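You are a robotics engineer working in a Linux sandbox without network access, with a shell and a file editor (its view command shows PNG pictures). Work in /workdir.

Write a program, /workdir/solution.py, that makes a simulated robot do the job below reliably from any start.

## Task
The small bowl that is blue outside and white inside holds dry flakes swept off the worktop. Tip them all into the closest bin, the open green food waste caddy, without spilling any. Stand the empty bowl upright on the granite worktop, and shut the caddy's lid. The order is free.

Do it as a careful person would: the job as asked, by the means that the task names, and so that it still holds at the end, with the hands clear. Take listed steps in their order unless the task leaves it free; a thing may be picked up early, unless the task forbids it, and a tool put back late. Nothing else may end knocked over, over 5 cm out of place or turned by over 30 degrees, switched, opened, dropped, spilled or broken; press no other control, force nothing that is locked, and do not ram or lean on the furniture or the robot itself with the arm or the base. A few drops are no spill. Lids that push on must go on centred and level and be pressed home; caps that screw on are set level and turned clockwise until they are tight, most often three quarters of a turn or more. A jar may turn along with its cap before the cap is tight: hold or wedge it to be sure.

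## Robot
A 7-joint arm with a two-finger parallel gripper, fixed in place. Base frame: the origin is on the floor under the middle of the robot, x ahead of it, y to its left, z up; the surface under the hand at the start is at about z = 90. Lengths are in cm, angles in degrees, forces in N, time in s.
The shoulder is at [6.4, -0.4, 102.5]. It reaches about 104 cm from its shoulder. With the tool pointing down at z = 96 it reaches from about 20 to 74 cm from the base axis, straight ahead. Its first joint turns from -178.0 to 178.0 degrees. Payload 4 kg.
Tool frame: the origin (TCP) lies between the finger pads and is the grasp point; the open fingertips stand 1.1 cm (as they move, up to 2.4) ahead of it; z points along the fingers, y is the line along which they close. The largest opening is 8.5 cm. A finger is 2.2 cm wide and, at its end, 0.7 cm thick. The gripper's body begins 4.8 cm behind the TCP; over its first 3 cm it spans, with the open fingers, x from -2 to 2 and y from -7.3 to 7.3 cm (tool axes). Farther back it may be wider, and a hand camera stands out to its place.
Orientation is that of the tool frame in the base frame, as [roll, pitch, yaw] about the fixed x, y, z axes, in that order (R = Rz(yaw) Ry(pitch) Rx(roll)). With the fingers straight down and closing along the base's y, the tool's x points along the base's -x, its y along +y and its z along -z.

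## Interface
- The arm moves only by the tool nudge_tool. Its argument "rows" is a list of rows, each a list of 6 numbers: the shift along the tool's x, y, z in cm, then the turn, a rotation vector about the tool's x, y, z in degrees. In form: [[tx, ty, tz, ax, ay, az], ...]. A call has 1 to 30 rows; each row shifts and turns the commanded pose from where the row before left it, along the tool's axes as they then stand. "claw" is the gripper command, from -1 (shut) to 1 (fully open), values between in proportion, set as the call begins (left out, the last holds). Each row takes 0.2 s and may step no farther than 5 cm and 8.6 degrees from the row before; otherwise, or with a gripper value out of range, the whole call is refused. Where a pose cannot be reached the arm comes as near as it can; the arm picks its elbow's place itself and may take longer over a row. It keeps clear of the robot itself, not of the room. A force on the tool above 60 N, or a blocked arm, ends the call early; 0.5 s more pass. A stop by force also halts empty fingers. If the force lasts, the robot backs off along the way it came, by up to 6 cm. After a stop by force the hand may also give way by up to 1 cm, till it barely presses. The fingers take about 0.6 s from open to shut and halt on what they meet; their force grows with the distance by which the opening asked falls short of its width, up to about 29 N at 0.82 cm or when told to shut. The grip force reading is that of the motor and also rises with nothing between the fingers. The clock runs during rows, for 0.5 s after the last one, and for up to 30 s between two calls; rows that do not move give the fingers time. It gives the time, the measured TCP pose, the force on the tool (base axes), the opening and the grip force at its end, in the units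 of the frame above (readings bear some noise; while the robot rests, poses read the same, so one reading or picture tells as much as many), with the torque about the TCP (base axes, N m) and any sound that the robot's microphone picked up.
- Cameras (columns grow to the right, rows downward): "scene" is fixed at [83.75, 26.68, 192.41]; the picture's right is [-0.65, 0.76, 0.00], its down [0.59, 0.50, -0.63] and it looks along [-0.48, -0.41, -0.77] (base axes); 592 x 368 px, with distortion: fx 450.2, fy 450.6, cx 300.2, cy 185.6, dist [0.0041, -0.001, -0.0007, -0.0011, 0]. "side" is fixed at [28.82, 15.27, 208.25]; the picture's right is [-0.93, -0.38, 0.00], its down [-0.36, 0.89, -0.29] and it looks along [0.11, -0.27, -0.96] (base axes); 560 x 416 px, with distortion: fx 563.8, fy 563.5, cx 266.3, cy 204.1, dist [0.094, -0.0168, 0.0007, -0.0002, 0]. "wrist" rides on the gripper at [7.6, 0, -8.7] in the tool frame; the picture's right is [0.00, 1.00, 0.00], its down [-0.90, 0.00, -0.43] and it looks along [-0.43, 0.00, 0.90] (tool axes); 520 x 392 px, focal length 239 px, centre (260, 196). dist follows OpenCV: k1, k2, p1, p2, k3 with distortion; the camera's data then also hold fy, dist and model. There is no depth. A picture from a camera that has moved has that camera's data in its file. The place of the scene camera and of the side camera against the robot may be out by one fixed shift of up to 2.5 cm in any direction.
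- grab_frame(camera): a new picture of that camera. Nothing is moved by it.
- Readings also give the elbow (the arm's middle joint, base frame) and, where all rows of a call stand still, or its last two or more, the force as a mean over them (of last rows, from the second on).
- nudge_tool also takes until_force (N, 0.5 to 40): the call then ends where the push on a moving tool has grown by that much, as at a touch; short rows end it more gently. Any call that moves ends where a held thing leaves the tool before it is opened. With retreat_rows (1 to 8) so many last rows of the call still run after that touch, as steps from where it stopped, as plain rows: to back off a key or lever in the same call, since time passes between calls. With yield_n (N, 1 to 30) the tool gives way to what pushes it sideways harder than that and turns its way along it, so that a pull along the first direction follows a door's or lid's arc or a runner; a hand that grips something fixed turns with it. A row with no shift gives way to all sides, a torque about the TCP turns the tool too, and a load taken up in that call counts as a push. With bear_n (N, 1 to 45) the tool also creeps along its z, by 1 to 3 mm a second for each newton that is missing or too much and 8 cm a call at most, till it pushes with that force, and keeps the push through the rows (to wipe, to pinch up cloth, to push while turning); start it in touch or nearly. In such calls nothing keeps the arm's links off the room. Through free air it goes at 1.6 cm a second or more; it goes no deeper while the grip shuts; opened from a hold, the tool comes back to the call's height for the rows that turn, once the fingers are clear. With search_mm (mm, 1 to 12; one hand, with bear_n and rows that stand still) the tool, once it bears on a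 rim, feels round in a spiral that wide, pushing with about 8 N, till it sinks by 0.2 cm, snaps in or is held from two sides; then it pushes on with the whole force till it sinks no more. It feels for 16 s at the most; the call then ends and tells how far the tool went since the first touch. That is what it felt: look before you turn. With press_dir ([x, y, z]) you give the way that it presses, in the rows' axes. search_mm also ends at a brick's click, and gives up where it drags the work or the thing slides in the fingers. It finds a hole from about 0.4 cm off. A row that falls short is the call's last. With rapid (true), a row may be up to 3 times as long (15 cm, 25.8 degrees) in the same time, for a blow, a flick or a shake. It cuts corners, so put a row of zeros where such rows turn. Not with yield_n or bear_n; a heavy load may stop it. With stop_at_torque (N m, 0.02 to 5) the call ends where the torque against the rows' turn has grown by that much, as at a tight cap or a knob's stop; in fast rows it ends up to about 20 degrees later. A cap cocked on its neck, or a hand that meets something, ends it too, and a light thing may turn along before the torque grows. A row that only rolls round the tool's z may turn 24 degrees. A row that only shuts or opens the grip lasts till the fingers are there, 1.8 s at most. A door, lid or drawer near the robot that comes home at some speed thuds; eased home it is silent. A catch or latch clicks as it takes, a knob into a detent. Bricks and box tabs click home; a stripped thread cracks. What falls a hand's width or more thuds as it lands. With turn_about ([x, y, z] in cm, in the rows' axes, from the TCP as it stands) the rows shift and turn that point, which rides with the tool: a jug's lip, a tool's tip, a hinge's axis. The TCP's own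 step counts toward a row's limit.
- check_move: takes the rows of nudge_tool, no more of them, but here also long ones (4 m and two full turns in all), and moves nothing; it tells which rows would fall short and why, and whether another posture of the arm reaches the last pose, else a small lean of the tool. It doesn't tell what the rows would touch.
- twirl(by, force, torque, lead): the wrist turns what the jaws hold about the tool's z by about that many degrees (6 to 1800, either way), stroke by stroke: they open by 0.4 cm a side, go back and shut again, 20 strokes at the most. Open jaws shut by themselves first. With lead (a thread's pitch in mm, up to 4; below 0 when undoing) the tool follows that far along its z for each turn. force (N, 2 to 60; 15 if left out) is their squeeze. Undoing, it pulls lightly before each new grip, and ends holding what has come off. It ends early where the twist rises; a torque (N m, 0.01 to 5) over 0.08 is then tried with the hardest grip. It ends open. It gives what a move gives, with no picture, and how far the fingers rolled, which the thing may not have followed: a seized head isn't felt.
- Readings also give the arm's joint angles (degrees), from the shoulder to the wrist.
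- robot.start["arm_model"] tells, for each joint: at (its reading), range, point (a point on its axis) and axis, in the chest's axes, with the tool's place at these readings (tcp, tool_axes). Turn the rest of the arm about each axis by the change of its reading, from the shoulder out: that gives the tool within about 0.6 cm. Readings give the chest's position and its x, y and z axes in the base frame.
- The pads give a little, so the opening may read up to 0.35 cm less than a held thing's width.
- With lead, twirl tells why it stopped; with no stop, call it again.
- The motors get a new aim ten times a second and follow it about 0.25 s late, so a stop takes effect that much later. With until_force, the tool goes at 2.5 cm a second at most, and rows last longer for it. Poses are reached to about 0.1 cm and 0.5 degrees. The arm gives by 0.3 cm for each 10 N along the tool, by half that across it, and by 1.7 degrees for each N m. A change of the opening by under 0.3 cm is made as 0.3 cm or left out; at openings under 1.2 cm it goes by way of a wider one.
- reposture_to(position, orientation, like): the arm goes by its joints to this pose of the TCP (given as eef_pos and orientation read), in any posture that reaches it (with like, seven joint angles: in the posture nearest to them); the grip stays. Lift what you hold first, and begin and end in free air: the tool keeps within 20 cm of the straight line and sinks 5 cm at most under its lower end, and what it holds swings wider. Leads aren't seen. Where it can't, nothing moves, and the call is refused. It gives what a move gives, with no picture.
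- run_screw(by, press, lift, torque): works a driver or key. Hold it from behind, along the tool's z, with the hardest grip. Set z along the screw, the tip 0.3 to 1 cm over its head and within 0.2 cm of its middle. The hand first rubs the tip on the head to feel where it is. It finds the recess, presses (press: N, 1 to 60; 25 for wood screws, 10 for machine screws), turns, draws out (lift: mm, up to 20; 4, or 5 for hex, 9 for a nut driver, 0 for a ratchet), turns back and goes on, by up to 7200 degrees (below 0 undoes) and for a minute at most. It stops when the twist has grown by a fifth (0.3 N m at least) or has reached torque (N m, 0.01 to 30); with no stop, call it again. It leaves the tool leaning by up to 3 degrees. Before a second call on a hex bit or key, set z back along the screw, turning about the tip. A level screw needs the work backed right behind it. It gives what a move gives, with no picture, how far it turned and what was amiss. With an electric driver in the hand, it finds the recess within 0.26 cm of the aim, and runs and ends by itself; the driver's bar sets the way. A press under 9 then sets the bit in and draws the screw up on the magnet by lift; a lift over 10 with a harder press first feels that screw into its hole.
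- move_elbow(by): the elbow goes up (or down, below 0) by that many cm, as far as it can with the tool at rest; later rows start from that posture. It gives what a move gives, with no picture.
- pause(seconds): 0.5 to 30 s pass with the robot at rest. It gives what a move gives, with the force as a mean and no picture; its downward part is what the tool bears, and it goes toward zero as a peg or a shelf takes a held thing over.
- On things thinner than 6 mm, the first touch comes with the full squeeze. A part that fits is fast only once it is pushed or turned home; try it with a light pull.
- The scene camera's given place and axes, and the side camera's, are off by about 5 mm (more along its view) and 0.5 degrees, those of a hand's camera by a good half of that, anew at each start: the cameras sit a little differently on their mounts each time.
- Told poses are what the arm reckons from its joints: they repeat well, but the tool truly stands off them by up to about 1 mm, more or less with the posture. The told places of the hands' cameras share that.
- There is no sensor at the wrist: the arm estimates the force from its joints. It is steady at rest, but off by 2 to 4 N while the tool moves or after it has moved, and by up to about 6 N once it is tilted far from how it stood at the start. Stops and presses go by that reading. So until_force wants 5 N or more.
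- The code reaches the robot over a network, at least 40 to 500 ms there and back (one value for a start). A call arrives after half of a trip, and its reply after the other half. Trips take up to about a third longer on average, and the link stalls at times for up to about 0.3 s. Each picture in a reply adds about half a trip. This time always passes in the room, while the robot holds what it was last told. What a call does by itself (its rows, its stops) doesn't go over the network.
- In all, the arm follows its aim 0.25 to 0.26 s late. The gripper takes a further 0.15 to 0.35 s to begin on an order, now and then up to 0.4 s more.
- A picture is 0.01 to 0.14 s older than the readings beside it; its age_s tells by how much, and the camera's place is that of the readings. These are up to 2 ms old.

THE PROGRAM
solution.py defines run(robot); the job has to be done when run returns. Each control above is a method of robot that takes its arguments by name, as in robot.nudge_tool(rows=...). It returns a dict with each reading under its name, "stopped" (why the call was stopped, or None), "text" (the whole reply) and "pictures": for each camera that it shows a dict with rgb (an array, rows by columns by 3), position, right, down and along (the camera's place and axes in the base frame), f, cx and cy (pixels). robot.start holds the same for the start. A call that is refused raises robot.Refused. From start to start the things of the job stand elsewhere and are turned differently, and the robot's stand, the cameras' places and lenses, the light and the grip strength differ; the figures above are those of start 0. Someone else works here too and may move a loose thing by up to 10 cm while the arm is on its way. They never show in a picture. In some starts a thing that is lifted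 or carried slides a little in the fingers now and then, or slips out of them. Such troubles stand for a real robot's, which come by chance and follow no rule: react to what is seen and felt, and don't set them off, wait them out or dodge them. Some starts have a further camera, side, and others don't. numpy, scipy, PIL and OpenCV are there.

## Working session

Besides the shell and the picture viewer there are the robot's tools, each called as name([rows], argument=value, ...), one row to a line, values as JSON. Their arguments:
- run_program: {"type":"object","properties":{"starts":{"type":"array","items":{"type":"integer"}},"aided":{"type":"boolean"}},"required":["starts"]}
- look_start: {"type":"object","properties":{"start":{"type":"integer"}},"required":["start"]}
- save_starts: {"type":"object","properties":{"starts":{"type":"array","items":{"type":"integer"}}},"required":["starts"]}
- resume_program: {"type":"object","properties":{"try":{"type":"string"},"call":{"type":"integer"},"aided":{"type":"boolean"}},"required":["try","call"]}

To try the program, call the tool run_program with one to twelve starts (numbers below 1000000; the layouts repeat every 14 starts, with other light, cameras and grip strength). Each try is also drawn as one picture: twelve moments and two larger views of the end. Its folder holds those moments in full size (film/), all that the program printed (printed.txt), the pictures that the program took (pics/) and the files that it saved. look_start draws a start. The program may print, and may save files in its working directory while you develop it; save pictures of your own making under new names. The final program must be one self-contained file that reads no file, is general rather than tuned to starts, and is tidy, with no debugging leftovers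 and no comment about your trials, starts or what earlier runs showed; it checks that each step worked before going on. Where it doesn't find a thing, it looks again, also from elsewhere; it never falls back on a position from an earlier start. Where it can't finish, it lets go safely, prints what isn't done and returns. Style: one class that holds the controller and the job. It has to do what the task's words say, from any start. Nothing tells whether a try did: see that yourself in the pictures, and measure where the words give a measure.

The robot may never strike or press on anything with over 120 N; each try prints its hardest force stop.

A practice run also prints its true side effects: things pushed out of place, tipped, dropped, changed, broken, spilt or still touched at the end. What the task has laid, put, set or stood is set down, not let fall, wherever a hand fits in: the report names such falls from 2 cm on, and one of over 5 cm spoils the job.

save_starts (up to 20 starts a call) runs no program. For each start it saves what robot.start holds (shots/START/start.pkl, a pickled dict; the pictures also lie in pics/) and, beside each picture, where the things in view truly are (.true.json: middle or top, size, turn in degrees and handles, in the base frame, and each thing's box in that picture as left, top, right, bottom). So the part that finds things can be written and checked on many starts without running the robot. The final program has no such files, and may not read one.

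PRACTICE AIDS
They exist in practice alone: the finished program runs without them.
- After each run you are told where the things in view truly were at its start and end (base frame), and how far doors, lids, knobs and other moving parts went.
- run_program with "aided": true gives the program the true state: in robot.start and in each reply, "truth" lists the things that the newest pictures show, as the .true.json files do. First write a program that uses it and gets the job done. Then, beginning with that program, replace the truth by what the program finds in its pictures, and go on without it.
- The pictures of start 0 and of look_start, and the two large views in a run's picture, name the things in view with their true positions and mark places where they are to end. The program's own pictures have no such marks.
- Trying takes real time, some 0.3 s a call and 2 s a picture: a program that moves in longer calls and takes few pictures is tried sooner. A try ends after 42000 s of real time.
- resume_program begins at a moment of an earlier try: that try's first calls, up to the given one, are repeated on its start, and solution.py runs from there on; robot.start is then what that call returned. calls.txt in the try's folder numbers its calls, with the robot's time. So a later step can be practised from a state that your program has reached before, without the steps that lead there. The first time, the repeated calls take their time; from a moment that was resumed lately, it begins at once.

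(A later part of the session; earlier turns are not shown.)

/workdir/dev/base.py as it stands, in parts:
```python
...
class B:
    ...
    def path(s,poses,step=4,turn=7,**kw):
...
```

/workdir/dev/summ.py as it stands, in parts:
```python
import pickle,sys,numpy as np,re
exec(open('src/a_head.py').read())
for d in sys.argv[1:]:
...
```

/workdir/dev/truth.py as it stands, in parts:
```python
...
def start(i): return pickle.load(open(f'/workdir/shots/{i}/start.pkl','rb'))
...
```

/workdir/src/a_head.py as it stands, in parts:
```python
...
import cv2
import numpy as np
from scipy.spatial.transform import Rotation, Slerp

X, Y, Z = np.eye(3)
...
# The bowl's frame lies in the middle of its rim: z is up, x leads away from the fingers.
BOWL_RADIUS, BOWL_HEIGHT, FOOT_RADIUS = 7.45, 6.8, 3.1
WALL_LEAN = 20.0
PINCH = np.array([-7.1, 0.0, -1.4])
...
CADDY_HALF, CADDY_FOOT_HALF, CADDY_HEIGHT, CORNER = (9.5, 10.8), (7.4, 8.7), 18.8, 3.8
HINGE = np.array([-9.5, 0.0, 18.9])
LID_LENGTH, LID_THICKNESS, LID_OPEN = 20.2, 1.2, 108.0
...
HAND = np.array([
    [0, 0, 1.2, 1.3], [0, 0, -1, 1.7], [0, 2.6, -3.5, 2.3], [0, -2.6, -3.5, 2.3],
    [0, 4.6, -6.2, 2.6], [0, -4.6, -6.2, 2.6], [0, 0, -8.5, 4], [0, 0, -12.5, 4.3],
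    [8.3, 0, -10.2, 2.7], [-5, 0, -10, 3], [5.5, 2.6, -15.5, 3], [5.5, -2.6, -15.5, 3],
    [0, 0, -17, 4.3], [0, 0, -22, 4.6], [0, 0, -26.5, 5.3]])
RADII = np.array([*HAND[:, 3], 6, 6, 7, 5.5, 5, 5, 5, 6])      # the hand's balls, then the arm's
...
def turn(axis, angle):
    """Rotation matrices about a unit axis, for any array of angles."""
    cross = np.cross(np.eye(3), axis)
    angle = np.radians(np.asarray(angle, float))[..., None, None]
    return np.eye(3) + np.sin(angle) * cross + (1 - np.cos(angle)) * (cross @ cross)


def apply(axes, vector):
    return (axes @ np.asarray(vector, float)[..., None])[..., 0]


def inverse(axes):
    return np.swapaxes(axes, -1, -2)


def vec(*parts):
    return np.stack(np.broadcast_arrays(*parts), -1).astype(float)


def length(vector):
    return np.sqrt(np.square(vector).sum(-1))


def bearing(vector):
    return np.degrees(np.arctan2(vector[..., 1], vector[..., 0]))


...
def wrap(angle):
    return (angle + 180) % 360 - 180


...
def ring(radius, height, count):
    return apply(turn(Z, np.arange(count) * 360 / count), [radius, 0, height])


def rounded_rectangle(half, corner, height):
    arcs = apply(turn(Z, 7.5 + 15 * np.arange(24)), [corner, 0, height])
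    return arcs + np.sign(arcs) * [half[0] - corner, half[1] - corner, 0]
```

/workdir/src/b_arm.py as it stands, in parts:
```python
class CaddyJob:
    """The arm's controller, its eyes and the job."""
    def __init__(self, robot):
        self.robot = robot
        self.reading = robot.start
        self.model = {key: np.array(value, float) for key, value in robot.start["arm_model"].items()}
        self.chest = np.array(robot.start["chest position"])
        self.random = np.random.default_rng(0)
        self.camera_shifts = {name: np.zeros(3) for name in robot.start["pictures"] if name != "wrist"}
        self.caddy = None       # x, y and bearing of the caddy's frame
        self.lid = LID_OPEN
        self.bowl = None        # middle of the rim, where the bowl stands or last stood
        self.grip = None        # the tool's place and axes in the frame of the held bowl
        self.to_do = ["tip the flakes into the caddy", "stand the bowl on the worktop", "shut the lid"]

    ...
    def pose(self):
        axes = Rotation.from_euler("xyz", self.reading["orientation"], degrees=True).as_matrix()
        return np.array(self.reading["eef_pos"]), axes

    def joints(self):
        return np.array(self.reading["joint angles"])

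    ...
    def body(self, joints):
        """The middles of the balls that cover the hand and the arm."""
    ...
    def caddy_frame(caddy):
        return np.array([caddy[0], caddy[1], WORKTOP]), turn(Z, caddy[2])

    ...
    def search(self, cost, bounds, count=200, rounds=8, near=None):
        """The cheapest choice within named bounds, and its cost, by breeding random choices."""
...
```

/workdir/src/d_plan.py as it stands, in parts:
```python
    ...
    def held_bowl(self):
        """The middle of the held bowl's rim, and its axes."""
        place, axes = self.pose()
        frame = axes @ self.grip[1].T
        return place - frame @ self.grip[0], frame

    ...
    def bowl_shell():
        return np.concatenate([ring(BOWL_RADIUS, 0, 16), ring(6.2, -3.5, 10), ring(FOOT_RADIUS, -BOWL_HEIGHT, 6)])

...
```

```bash
cd /workdir && cat > dev/data.py <<'E'
import pickle,glob,numpy as np
def entries(pats=('runs/009*','runs/01[01]_*'),tags=None,cams=None):
    for p in pats:
        for d in sorted(glob.glob('/workdir/'+p)):
            try: L=pickle.load(open(d+'/log.pkl','rb'))
            except FileNotFoundError: continue
            T={}
            for e in L:
                for t in e['truth'] or []: T[t['name']]=t
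                if (tags is None or e['tag'] in tags) and (cams is None or e['cam'] in cams):
                    yield dict(e,T=dict(T),run=d.split('/')[-1],n=int(d.split('start')[-1]))
def sheet(ims,cols=4,name='dev/m.png',size=(400,300)):
    import cv2
    ims=[cv2.resize(np.ascontiguousarray(i[...,::-1]).astype(np.uint8),size,interpolation=cv2.INTER_AREA) for i in ims]
    while len(ims)%cols: ims.append(np.zeros_like(ims[0]))
    cv2.imwrite(name,np.vstack([np.hstack(ims[i:i+cols]) for i in range(0,len(ims),cols)]))
E
cat > dev/maps.py <<'E'
import sys; sys.path.insert(0,'dev')
from data import *; import cv2
def maps(rgb):
    soft=cv2.GaussianBlur(rgb.astype(np.float32),(0,0),0.8)+15
    R,G,B=np.moveaxis(soft,-1,0)
    green=G>1.12*np.maximum(R,B); blue=(B>1.4*R)&(B>1.15*G); amber=(R>1.6*B)&(R>1.1*G)&(G>1.15*B)
    lg=np.log(soft.mean(-1)); grad=np.hypot(*np.gradient(lg))
    return green,blue,amber,grad
ims=[]
E=list(entries(tags=sys.argv[1].split(','),cams=sys.argv[2].split(',')))
for e in E[::max(1,len(E)//16)][:16]:
    g,b,a,gr=maps(e['pic']['rgb']); im=np.zeros(g.shape+(3,),np.uint8); im[gr<.022]=e['pic']['rgb'][gr<.022]; im[gr>=.022]=(120,0,120); im[g]=(0,255,0); im[b]=(0,0,255); im[a]=(255,160,0); ims.append(im)
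sheet(ims)
E
python3 dev/maps.py survey scene,side,wrist; cp dev/m.png dev/m1.png; python3 dev/maps.py near,hover,low wrist
```

```text
(no output)
```

View /workdir/dev/m1.png

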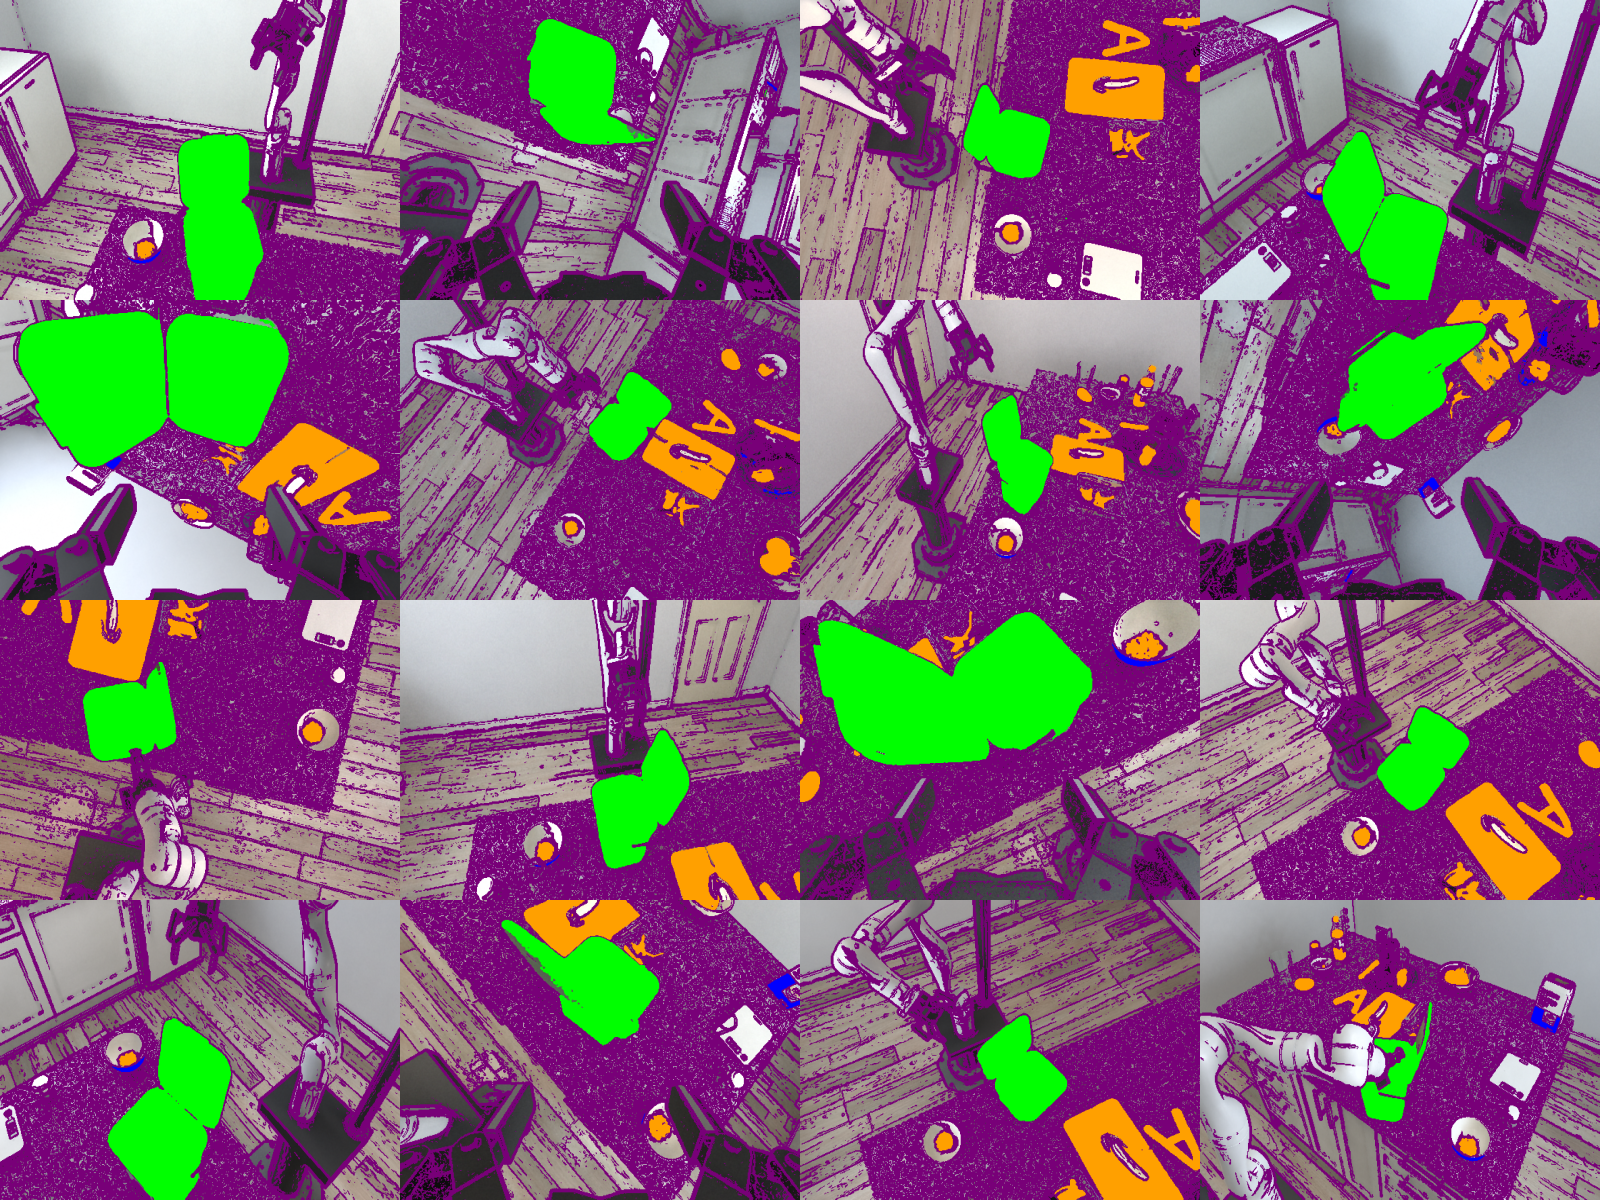

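View /workdir/dev/m.png

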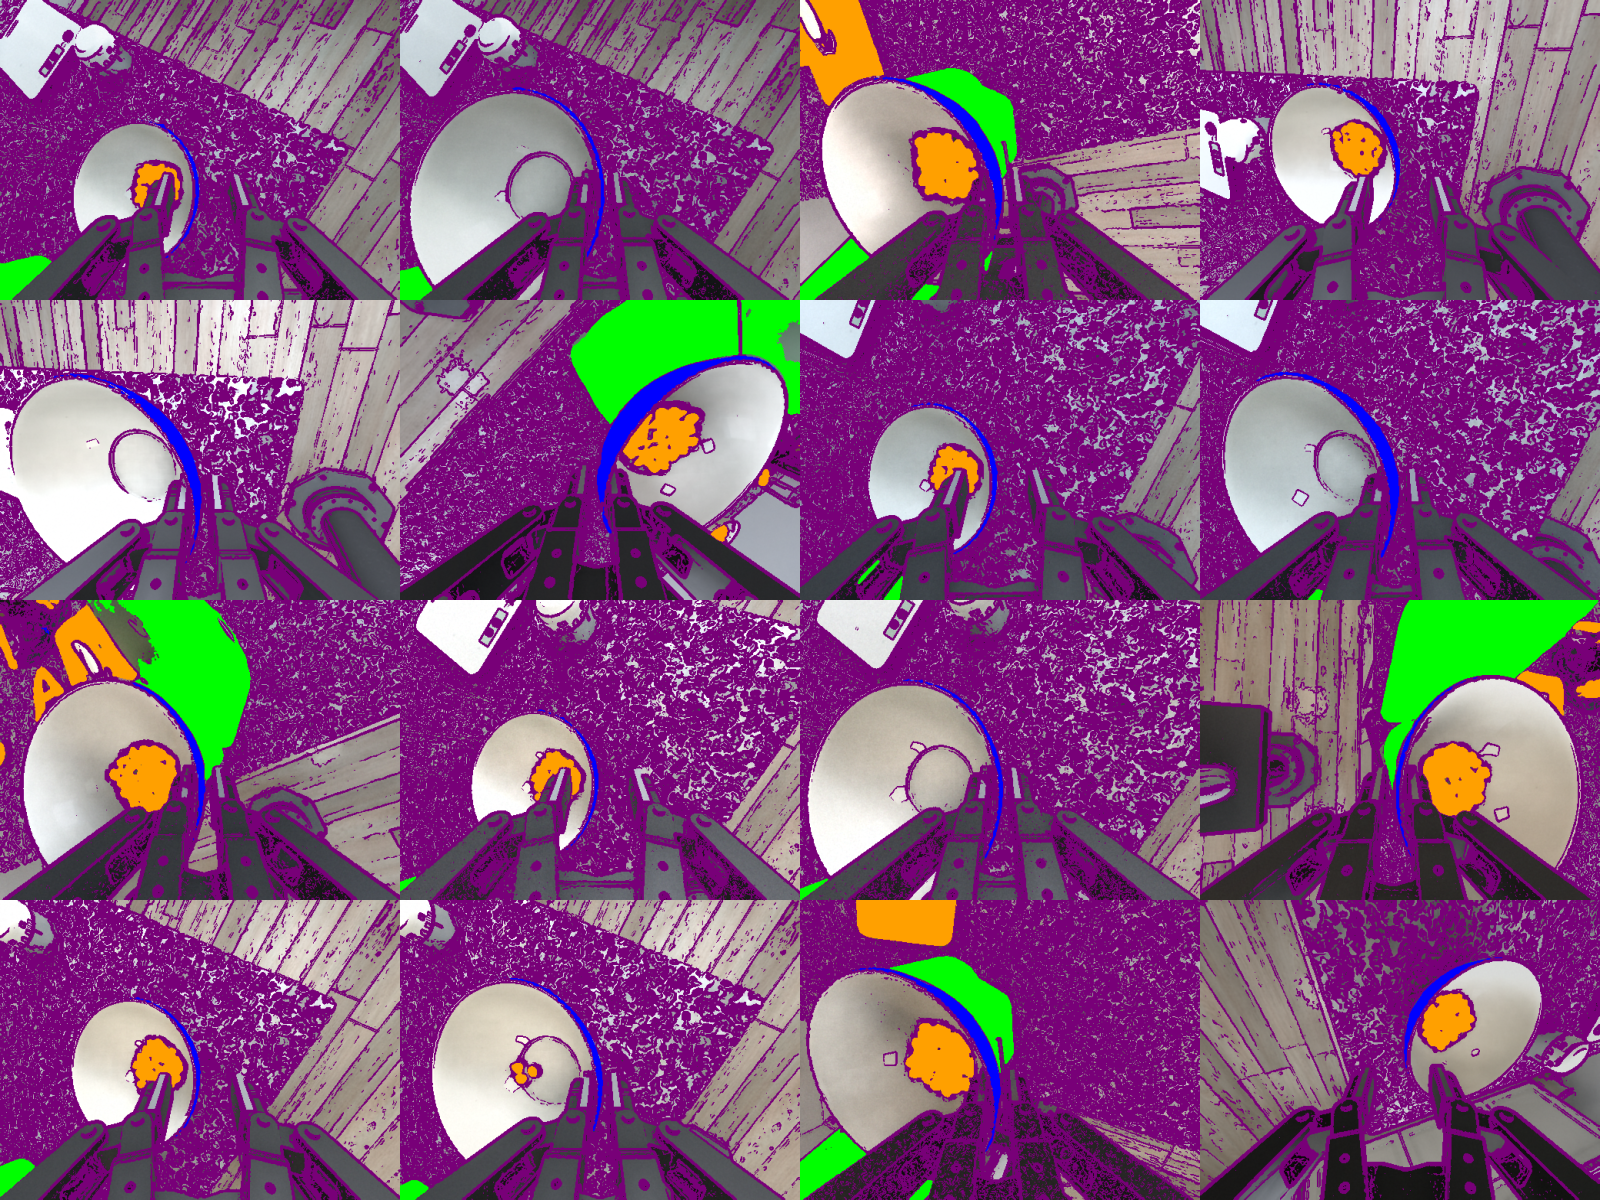

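```bash
cd /workdir && python3 - <<'E'
s=open('src/a_head.py').read()
s=s.rstrip('\n')+'''


def project(view, points):
    """The columns and rows at which a view shows these points."""
    local = (points - view["place"]) @ view["axes"].T
    x, y = np.moveaxis(local[..., :2] / np.maximum(local[..., 2:], 1), -1, 0)
    k1, k2, p1, p2, k3 = view["distortion"]
    r2 = np.minimum(x * x + y * y, 1)
    gain = 1 + r2 * (k1 + r2 * (k2 + r2 * k3)) + 2 * (p1 * y + p2 * x)
    return vec(x * gain + p2 * r2, y * gain + p1 * r2) * view["focal"] + view["centre"]


def scale(view, points):
    """Pixels to the cm at these points."""
    return view["focal"][0] / np.maximum((points - view["place"]) @ view["axes"][2], 1)


def sample(image, pixels):
    """An image's values between its pixels, and zero outside it."""
    return map_coordinates(image, [pixels[..., 1], pixels[..., 0]], output=float, order=1)


def silhouette(view, *solids):
    """The pixels that convex solids cover, each given by points on it."""
    mask = np.zeros(view["size"], np.uint8)
    for solid in solids:
        ahead = solid[(solid - view["place"]) @ view["axes"][2] > 1]
        if len(ahead) > 2:
            outline = cv2.convexHull(np.round(16 * project(view, ahead)).astype(np.int32))
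            cv2.fillConvexPoly(mask, outline, 1, shift=4)
    return mask.view(bool)


def grow(mask, pixels):
    disc = cv2.getStructuringElement(cv2.MORPH_ELLIPSE, (2 * pixels + 1,) * 2)
    return cv2.dilate(mask.astype(np.uint8), disc) > 0


'''
s=s.replace("import numpy as np\n","import numpy as np\nfrom scipy.ndimage import map_coordinates\n")
open('src/a_head.py','w').write(s)
s=open('src/b_arm.py').read()
s=s.replace('''for name in robot.start["pictures"] if name != "wrist"}''','''for name in robot.start["pictures"]}''')
open('src/b_arm.py','w').write(s)
E
cat > src/c_see.py <<'E'

    # ---- Seeing ----

    def look(self, *cameras):
        """New views from these cameras, or from all."""
        return [self.read_picture(name, self.robot.grab_frame(camera=name)["pictures"][name])
                for name in cameras or self.camera_shifts]

    def read_picture(self, name, picture):
        """A view: the camera's data and maps of the colours, of plain patches and of what the robot doesn't hide."""
        soft = cv2.GaussianBlur(np.asarray(picture["rgb"], np.float32), (0, 0), 0.8) + 15
        red, green, blue = np.moveaxis(soft, -1, 0)
        view = dict(name=name, size=red.shape, place=picture["position"] + self.camera_shifts[name],
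                    axes=np.array([picture["right"], picture["down"], picture["along"]]),
                    focal=vec(picture["f"], picture.get("fy", picture["f"])),
                    centre=vec(picture["cx"], picture["cy"]) - 0.5, distortion=picture.get("dist", np.zeros(5)),
                    green=green > 1.1 * np.maximum(red, blue), blue=(blue > 1.4 * red) & (blue > 1.15 * green),
                    amber=(red > 1.6 * blue) & (red > 1.1 * green) & (green > 1.15 * blue))
        edges = np.hypot(*np.gradient(np.log(soft.mean(-1)))) > (0.027 if name == "wrist" else 0.04)
        busy = (edges & ~grow(view["amber"], 4)) | view["green"] | view["blue"]
        _, labels, stats, _ = cv2.connectedComponentsWithStats(busy.astype(np.uint8))
        busy &= stats[labels, cv2.CC_STAT_AREA] > 40
        view["plain"] = cv2.distanceTransform((~busy).astype(np.uint8), cv2.DIST_L2, 5)
        view["shown"] = ~silhouette(view, *self.robot_solids(name))
        return view

    def robot_solids(self, camera):
        """The parts of the robot that may come between a camera and the worktop."""
        place, axes = self.pose()
        gap = self.reading["opening"] / 2
        tip = [[1.4, gap - 0.5, 2.8], [1.4, gap + 1.3, 2.8], [1.4, gap - 0.5, -2], [1.4, gap + 2.2, -2]]
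        link = [[1.9, gap - 0.5, -1.4], [1.9, gap + 3.5, -1], [2.3, 0, -6], [2.3, 7.8, -5]]
        solids = [place + np.concatenate([np.multiply(part, [face, side, 1]) for face in (-1, 1)]) @ axes.T
                  for part in (tip, link) for side in (-1, 1)]
        if camera != "wrist":
            ball = np.concatenate([ring(1, 0, 8), ring(0.6, 0.85, 6), ring(0.6, -0.85, 6)])
            balls = self.body(self.joints())[:, None] + (RADII[:, None, None] + 1) * ball
            solids += [*balls, *np.concatenate([balls[len(HAND) + 1:], balls[len(HAND):-1]], 1)]
        return solids

    def caddy_solids(self, caddy, lid):
        place, axes = self.caddy_frame(caddy)
        return place + CADDY_SHAPE @ axes.T, place + (HINGE + LID_SHAPE @ turn(Y, lid)) @ axes.T

    def green_match(self, views):
        """A measure, up to 1, of how well a caddy with its lid at some angle covers the green in these views."""
        cases = []
        for view in views:
            shown = view["shown"]
            if self.grip is not None:
                middle, frame = self.held_bowl()
                shown = shown & ~silhouette(view, middle + 1.1 * self.bowl_shell() @ frame.T)
            cases.append((view, view["green"] & shown, ~view["green"] & shown))
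        greens = np.array([np.count_nonzero(green) for _, green, _ in cases])
        weights = 1 / (greens + 5000)

        def match(caddy, lid):
            counts = []
            solids = self.caddy_solids(caddy, lid)
            for view, green, other in cases:
                covered = silhouette(view, *solids)
                counts.append([np.count_nonzero(covered & green), np.count_nonzero(covered & other)])
            hits, misses = weights @ counts
            return hits / (weights @ greens + misses / 2 + 1e-9)

        return match

    def fit_caddy(self, views, guess, reach, swing, count=40, rounds=10):
        """The caddy's best place within reach of a guess, and its match."""
        match = self.green_match(views)
        spans = dict(x=reach, y=reach, turned=swing)
        c, price = self.search(lambda c: [-match(guess + step, self.lid) for step in vec(*c.values())],
                               {key: (-span, span) for key, span in spans.items()}, count, rounds,
                               near=dict.fromkeys(spans, np.zeros(1)))
        return guess + vec(*c.values())[0], -price

    @staticmethod
    def rim_match(view, middles, frames, band):
        """A measure, up to 1, of how well a view shows an edge along a rim with a plain band inside it."""
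        rim, inner = (project(view, middles[..., None, :] + ring(radius, 0, 60) @ inverse(frames))
                      for radius in (INNER_RADIUS, INNER_RADIUS - band))
        width = length(rim - inner) + 1e-6
        fits = np.minimum(sample(view["plain"], inner) / width, 1) - np.minimum(sample(view["plain"], rim) / width, 1)
        shown = sample(view["shown"], rim) * sample(view["shown"] & ~view["green"], inner)
        return (fits * shown).sum(-1) / (0.8 * shown.sum(-1) + 12)
E
python3 - <<'E'
s=open('/workdir/src/a_head.py').read()
s=s.replace("BOWL_RADIUS, BOWL_HEIGHT, FOOT_RADIUS = 7.45, 6.8, 3.1","BOWL_RADIUS, INNER_RADIUS, BOWL_HEIGHT, FOOT_RADIUS = 7.45, 7.1, 6.8, 3.1")
s=s.replace('''def project(view''','''CADDY_SHAPE = np.concatenate([rounded_rectangle(CADDY_HALF, CORNER, CADDY_HEIGHT),
                              rounded_rectangle(CADDY_FOOT_HALF, 3, 0)])
LID_SHAPE = np.concatenate([rounded_rectangle(CADDY_HALF, CORNER, z) for z in (0, LID_THICKNESS)]) - HINGE * X


def project(view''')
open('/workdir/src/a_head.py','w').write(s)
E
cat > dev/lib.py <<'E'
import sys,time,os; sys.path.insert(0,'/workdir/dev'); os.chdir('/workdir')
from data import *; from truth import start,truth
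exec(''.join(open('src/'+f).read() for f in sorted(os.listdir('src')) if f.endswith('.py')))
class R: pass
_s={}
def job(e):
    n=e['n']%14 if e['n']>19 else e['n']
    if n not in _s: _s[n]=start(n)
    r=R(); r.start=_s[n]; j=CaddyJob(r); j.reading=e['reading']; T=e['T']; j.camera_shifts={k:np.zeros(3) for k in('scene','side','wrist')}
    if T: j.caddy=np.array([*T['food waste caddy']['centre'][:2],T['food waste caddy']['yaw']-90]); j.lid=T['food waste caddy lid']['now']; j.bowl=np.array([*T['cereal bowl']['centre'][:2],96.8])
    return j
def outline(im,mask,col):
    cs,_=cv2.findContours(mask.astype(np.uint8),cv2.RETR_LIST,cv2.CHAIN_APPROX_NONE); cv2.drawContours(im,cs,-1,col,1)
E
cat > dev/t1.py <<'E'
exec(open('/workdir/dev/lib.py').read())
ims=[]
E=list(entries(tags=['survey','near','hover','pushed','level']))
for e in E[::12][:12]:
    j=job(e); v=j.read_picture(e['cam'],e['pic']); im=e['pic']['rgb'].copy()
    outline(im,~v['shown'],(255,0,0)); outline(im,silhouette(v,*j.caddy_solids(j.caddy,j.lid)),(255,255,0)); ims.append(im)
sheet(ims,3,size=(520,392))
E
python3 dev/t1.py
```

```text
(no output)
```

View /workdir/dev/m.png

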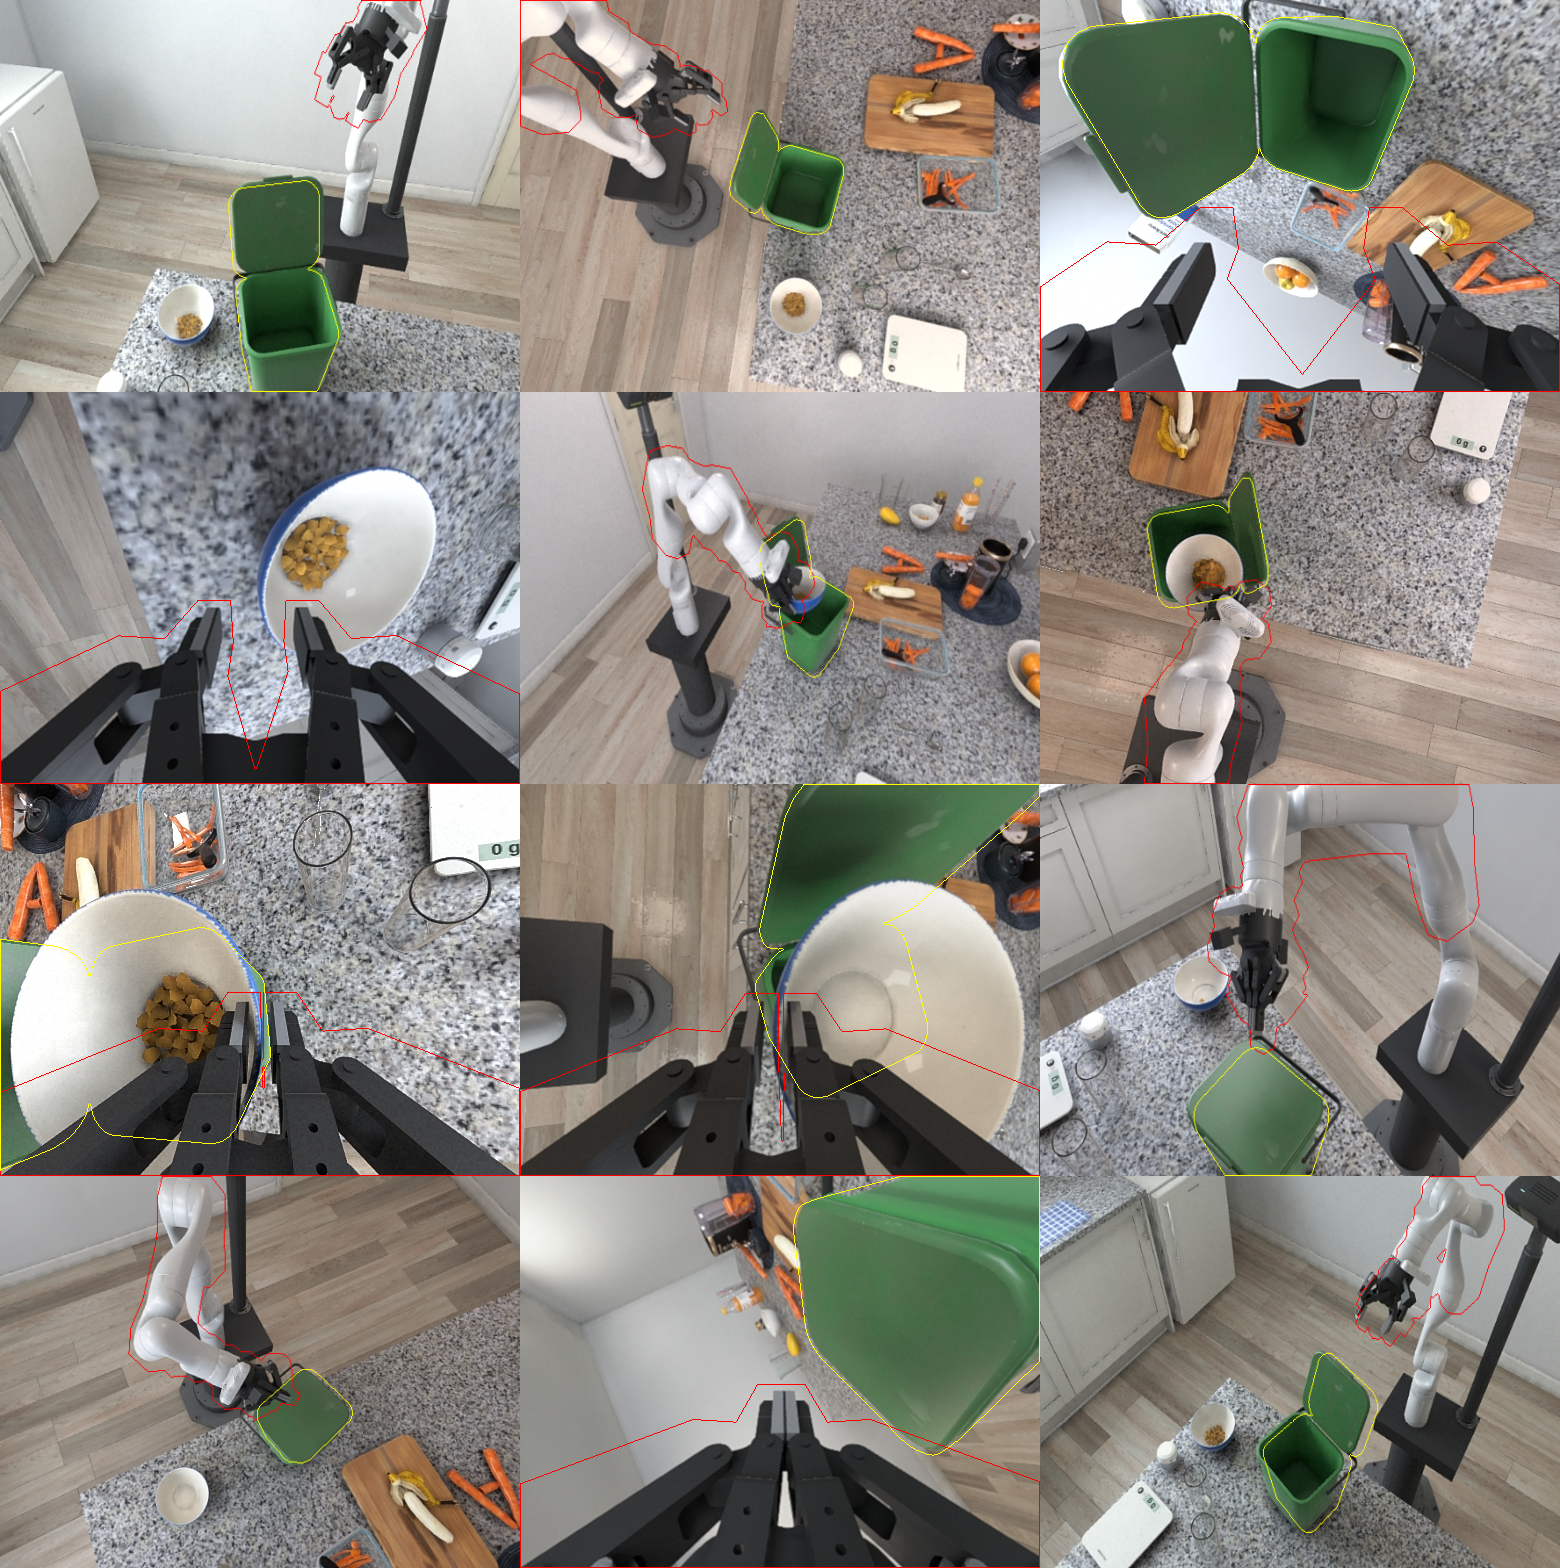

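```bash
cd /workdir && python3 - <<'E'
s=open('src/c_see.py').read()
s=s.replace('''        link = [[1.9, gap - 0.5, -1.4], [1.9, gap + 3.5, -1], [2.3, 0, -6], [2.3, 7.8, -5]]
        solids = [place + np''','''        link = [[1.9, gap - 0.5, -2.4], [1.9, gap + 2.8, -2.4], [1.9, gap / 2, -6], [1.9, gap + 5, -6]]
        place = place - gap**2 / 15 * axes[:, 2]
        solids = [place + np''')
s+='''
    def spot_caddy(self, views):
        """The caddy's place from these views alone, and its match."""
        match = self.green_match(views)
        places = [vec(x, y, 0) for x in range(35, 96, 6) for y in range(-66, 67, 6)]
        place = max(places, key=lambda place: match(place, self.lid))
        found = [self.fit_caddy(views, place + turned * Z, 18, 45, 24, 7) for turned in range(0, 360, 60)]
        return self.fit_caddy(views, max(found, key=lambda fit: fit[1])[0], 8, 25)

    def align_camera(self, view):
        """Correct a fixed camera's place by the caddy, whose own place is known."""
        def cost(c):
            return [length(shift)**2 / 2000 - self.green_match([dict(view, place=view["place"] + shift)])(self.caddy, self.lid)
                    for shift in vec(*c.values())]

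        c, price = self.search(cost, dict.fromkeys("xyz", (-3.5, 3.5)), 30)
        if -price > 0.75:
            self.camera_shifts[view["name"]] += vec(*c.values())[0]

    def fit_bowl(self, view, guess, reach):
        """The middle of the standing bowl's rim within reach of a guess, and its match."""
        for step, band in ((0.7, 2.0), (0.25, 1.4), (0.06, 1.0)):
            span = np.arange(-reach, reach + step / 2, step)
            places = guess + vec(span[:, None], span, 0).reshape(-1, 3)
            matches = self.rim_match(view, places, np.eye(3), band)
            guess, reach = places[matches.argmax()], 1.5 * step
        return guess, matches.max()

    def fit_held_bowl(self, view, grip):
        """The grip that a view of the hand's camera shows, if it began as this one, and its match."""
        place, axes = self.pose()
        base = axes @ grip[1].T
        wall = turn(Y, -WALL_LEAN)

        def poses(c):
            frames = base @ turn(Y, c["sag"]) @ turn(wall[:, 0], c["slew"])
            pinch = place + apply(base, PINCH - grip[0] + vec(c["x"], c["y"], 0))
            return pinch - apply(frames, PINCH + c["slide"][:, None] * wall[:, 2]), frames

        def cost(band):
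            return lambda c: (c["x"] / 4)**2 + (c["y"] / 12)**2 - self.rim_match(view, *poses(c), band)

        bounds = dict(sag=(-25, 45), slew=(-40, 40), slide=(-1, 4), x=(-1.5, 1.5), y=(-3, 3))
        found = [self.search(cost(2), bounds, 150, 8, near)[0] for near in (None, None, dict.fromkeys(bounds, np.zeros(1)))]
        c, price = min((self.search(cost(0.8), bounds, 150, 12, near) for near in found), key=lambda fit: fit[1])
        middle, frame = (part[0] for part in poses(c))
        frame = frame @ turn(Z, bearing((middle - place) @ frame) - bearing(-grip[0]))
        return ((place - middle) @ frame, frame.T @ axes), -price, c
'''
open('src/c_see.py','w').write(s)
E
cat > dev/t2.py <<'E'
exec(open('/workdir/dev/lib.py').read())
np.set_printoptions(precision=1,suppress=True)
E=list(entries(tags=['survey']))
for run in sorted(set(e['run'] for e in E)):
    es=[e for e in E if e['run']==run]; j=job(es[0]); true=j.caddy.copy(); err=lambda c:np.array([*(c-true)[:2],wrap(c[2]-true[2])])
    j.reading=j.robot.start; t=time.time()
    c0,m0=j.spot_caddy([j.read_picture(k,p) for k,p in j.robot.start['pictures'].items()]); t0=time.time()-t
    j.reading=es[0]['reading']; V={e['cam']:j.read_picture(e['cam'],e['pic']) for e in es}; t=time.time()
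    c1,m1=j.fit_caddy([V['wrist']],c0,12,30); j.caddy=c1; t1=time.time()-t; t=time.time()
    for k in V:
        if k!='wrist': j.align_camera(V[k])
    print(run,err(c0),'%.2f %.1fs'%(m0,t0),err(c1),'%.2f %.1fs'%(m1,t1),[j.camera_shifts[k] for k in V if k!='wrist'],'%.1fs'%(time.time()-t),['%.2f'%j.green_match([j.read_picture(e['cam'],e['pic'])])(c1,108) for e in es])
E
export OMP_NUM_THREADS=1 OPENBLAS_NUM_THREADS=1; python3 dev/t2.py
```

```text
009_start1 [ 0.4  0.8 -1.2] 0.94 0.6s [-0.2 -0.3 -2.1] 0.96 0.1s [array([-0.4, -0.9, -1.9]), array([-0.9, -0.9, -0.6])] 0.1s ['0.98', '0.98', '0.96']
010_start2 [ 0.1  0.5 -0.3] 0.90 0.6s [ 0.1  0.4 -0.8] 0.88 0.1s [array([ 0.1, -0.2,  0.1]), array([-0.4, -0.3,  0.3])] 0.1s ['0.98', '0.98', '0.88']
010_start3 [ 0.7 -0.3 -0.6] 0.94 0.6s [ 0.2 -0.2  0.4] 0.96 0.1s [array([ 0.6,  0.4, -1.3]), array([-0.4,  0.3, -1.8])] 0.1s ['0.98', '0.99', '0.96']
010_start4 [-0.8  0.7 -1. ] 0.88 0.6s [0.6 0.2 2.5] 0.96 0.1s [array([ 0.7, -0.8,  0. ]), array([ 1.2, -0.3, -1.5])] 0.1s ['0.97', '0.97', '0.96']
010_start5 [-0.9  1.  -0.2] 0.90 0.6s [-0.3  0.  -0.3] 0.96 0.1s [array([ 1.3, -1.3,  0.3]), array([ 0.6, -1.2, -0.9])] 0.1s ['0.98', '0.98', '0.96']
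010_start6 [ 0.9 -0.1  0.2] 0.89 0.6s [-0.1 -0.3 -1.7] 0.92 0.1s [array([-1.3,  0. , -1.1]), array([-1.2, -0.2, -1. ])] 0.1s ['0.98', '0.98', '0.92']
010_start7 [-0.6 -0.2  0.5] 0.94 0.6s [ 0.3 -0.   0.5] 0.97 0.1s [array([ 0.8,  0.1, -0.5]), array([ 0.8,  0.6, -1.2])] 0.1s ['0.98', '0.98', '0.97']
011_start10 [-0.4 -0.1  0.1] 0.94 0.6s [ 0.3  0.2 -0.3] 0.95 0.1s [array([ 0.2, -0.4, -0. ]), array([ 0.6,  0.8, -1. ])] 0.1s ['0.98', '0.98', '0.95']
011_start11 [ 0.5 -0.9  1.5] 0.93 0.6s [ 0.2 -0.4  0.1] 0.96 0.1s [array([ 0.2,  1.5, -0.7]), array([-0.4,  0.7, -0.3])] 0.1s ['0.98', '0.98', '0.96']
011_start12 [-0.  -1.4 -1.9] 0.94 0.6s [ 0.4  0.1 -3.5] 0.89 0.1s [array([ 0.1,  0.9, -1.4]), array([ 0.1,  2. , -1.1])] 0.1s ['0.98', '0.96', '0.89']
011_start13 [0.5 0.5 0.7] 0.94 0.6s [ 0.5  0.1 -0.1] 0.97 0.1s [array([-1.2, -0.3, -1.2]), array([-0.1, -0.5, -0.4])] 0.1s ['0.90', '0.98', '0.97']
011_start14 [ 0.5 -0.5 -2.1] 0.90 0.6s [ 0.6  0.3 -2.7] 0.90 0.1s [array([-0.4,  1.2, -1.4]), array([-0. , -0.2, -1.6])] 0.1s ['0.97', '0.97', '0.90']
011_start8 [ 0.5 -1.7  0.6] 0.90 0.6s [0.3 0.2 0.6] 0.86 0.1s [array([-0.2,  2.5,  0.4]), array([-0.9,  0.3, -1.3])] 0.1s ['0.97', '0.98', '0.86']
011_start9 [-0.5 -0.2  1.8] 0.94 0.6s [0.3 0.2 0.6] 0.97 0.1s [array([ 1.6,  0.9, -1.1]), array([ 2.2,  0.6, -1. ])] 0.1s ['0.98', '0.98', '0.97']
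```

```bash
cd /workdir && cat > dev/t1.py <<'E'
exec(open('/workdir/dev/lib.py').read())
ims=[]
for e in entries(tags=['survey'],cams=['wrist']):
    if e['n'] not in (2,6,12,14,8,4): continue
    j=job(e); v=j.read_picture(e['cam'],e['pic']); im=e['pic']['rgb'].copy()
    outline(im,~v['shown'],(255,0,0)); outline(im,v['green'],(255,0,255)); outline(im,silhouette(v,*j.caddy_solids(j.caddy,j.lid)),(255,255,0)); ims.append(im)
sheet(ims,3,size=(520,392))
E
python3 dev/t1.py
```

```text
(no output)
```

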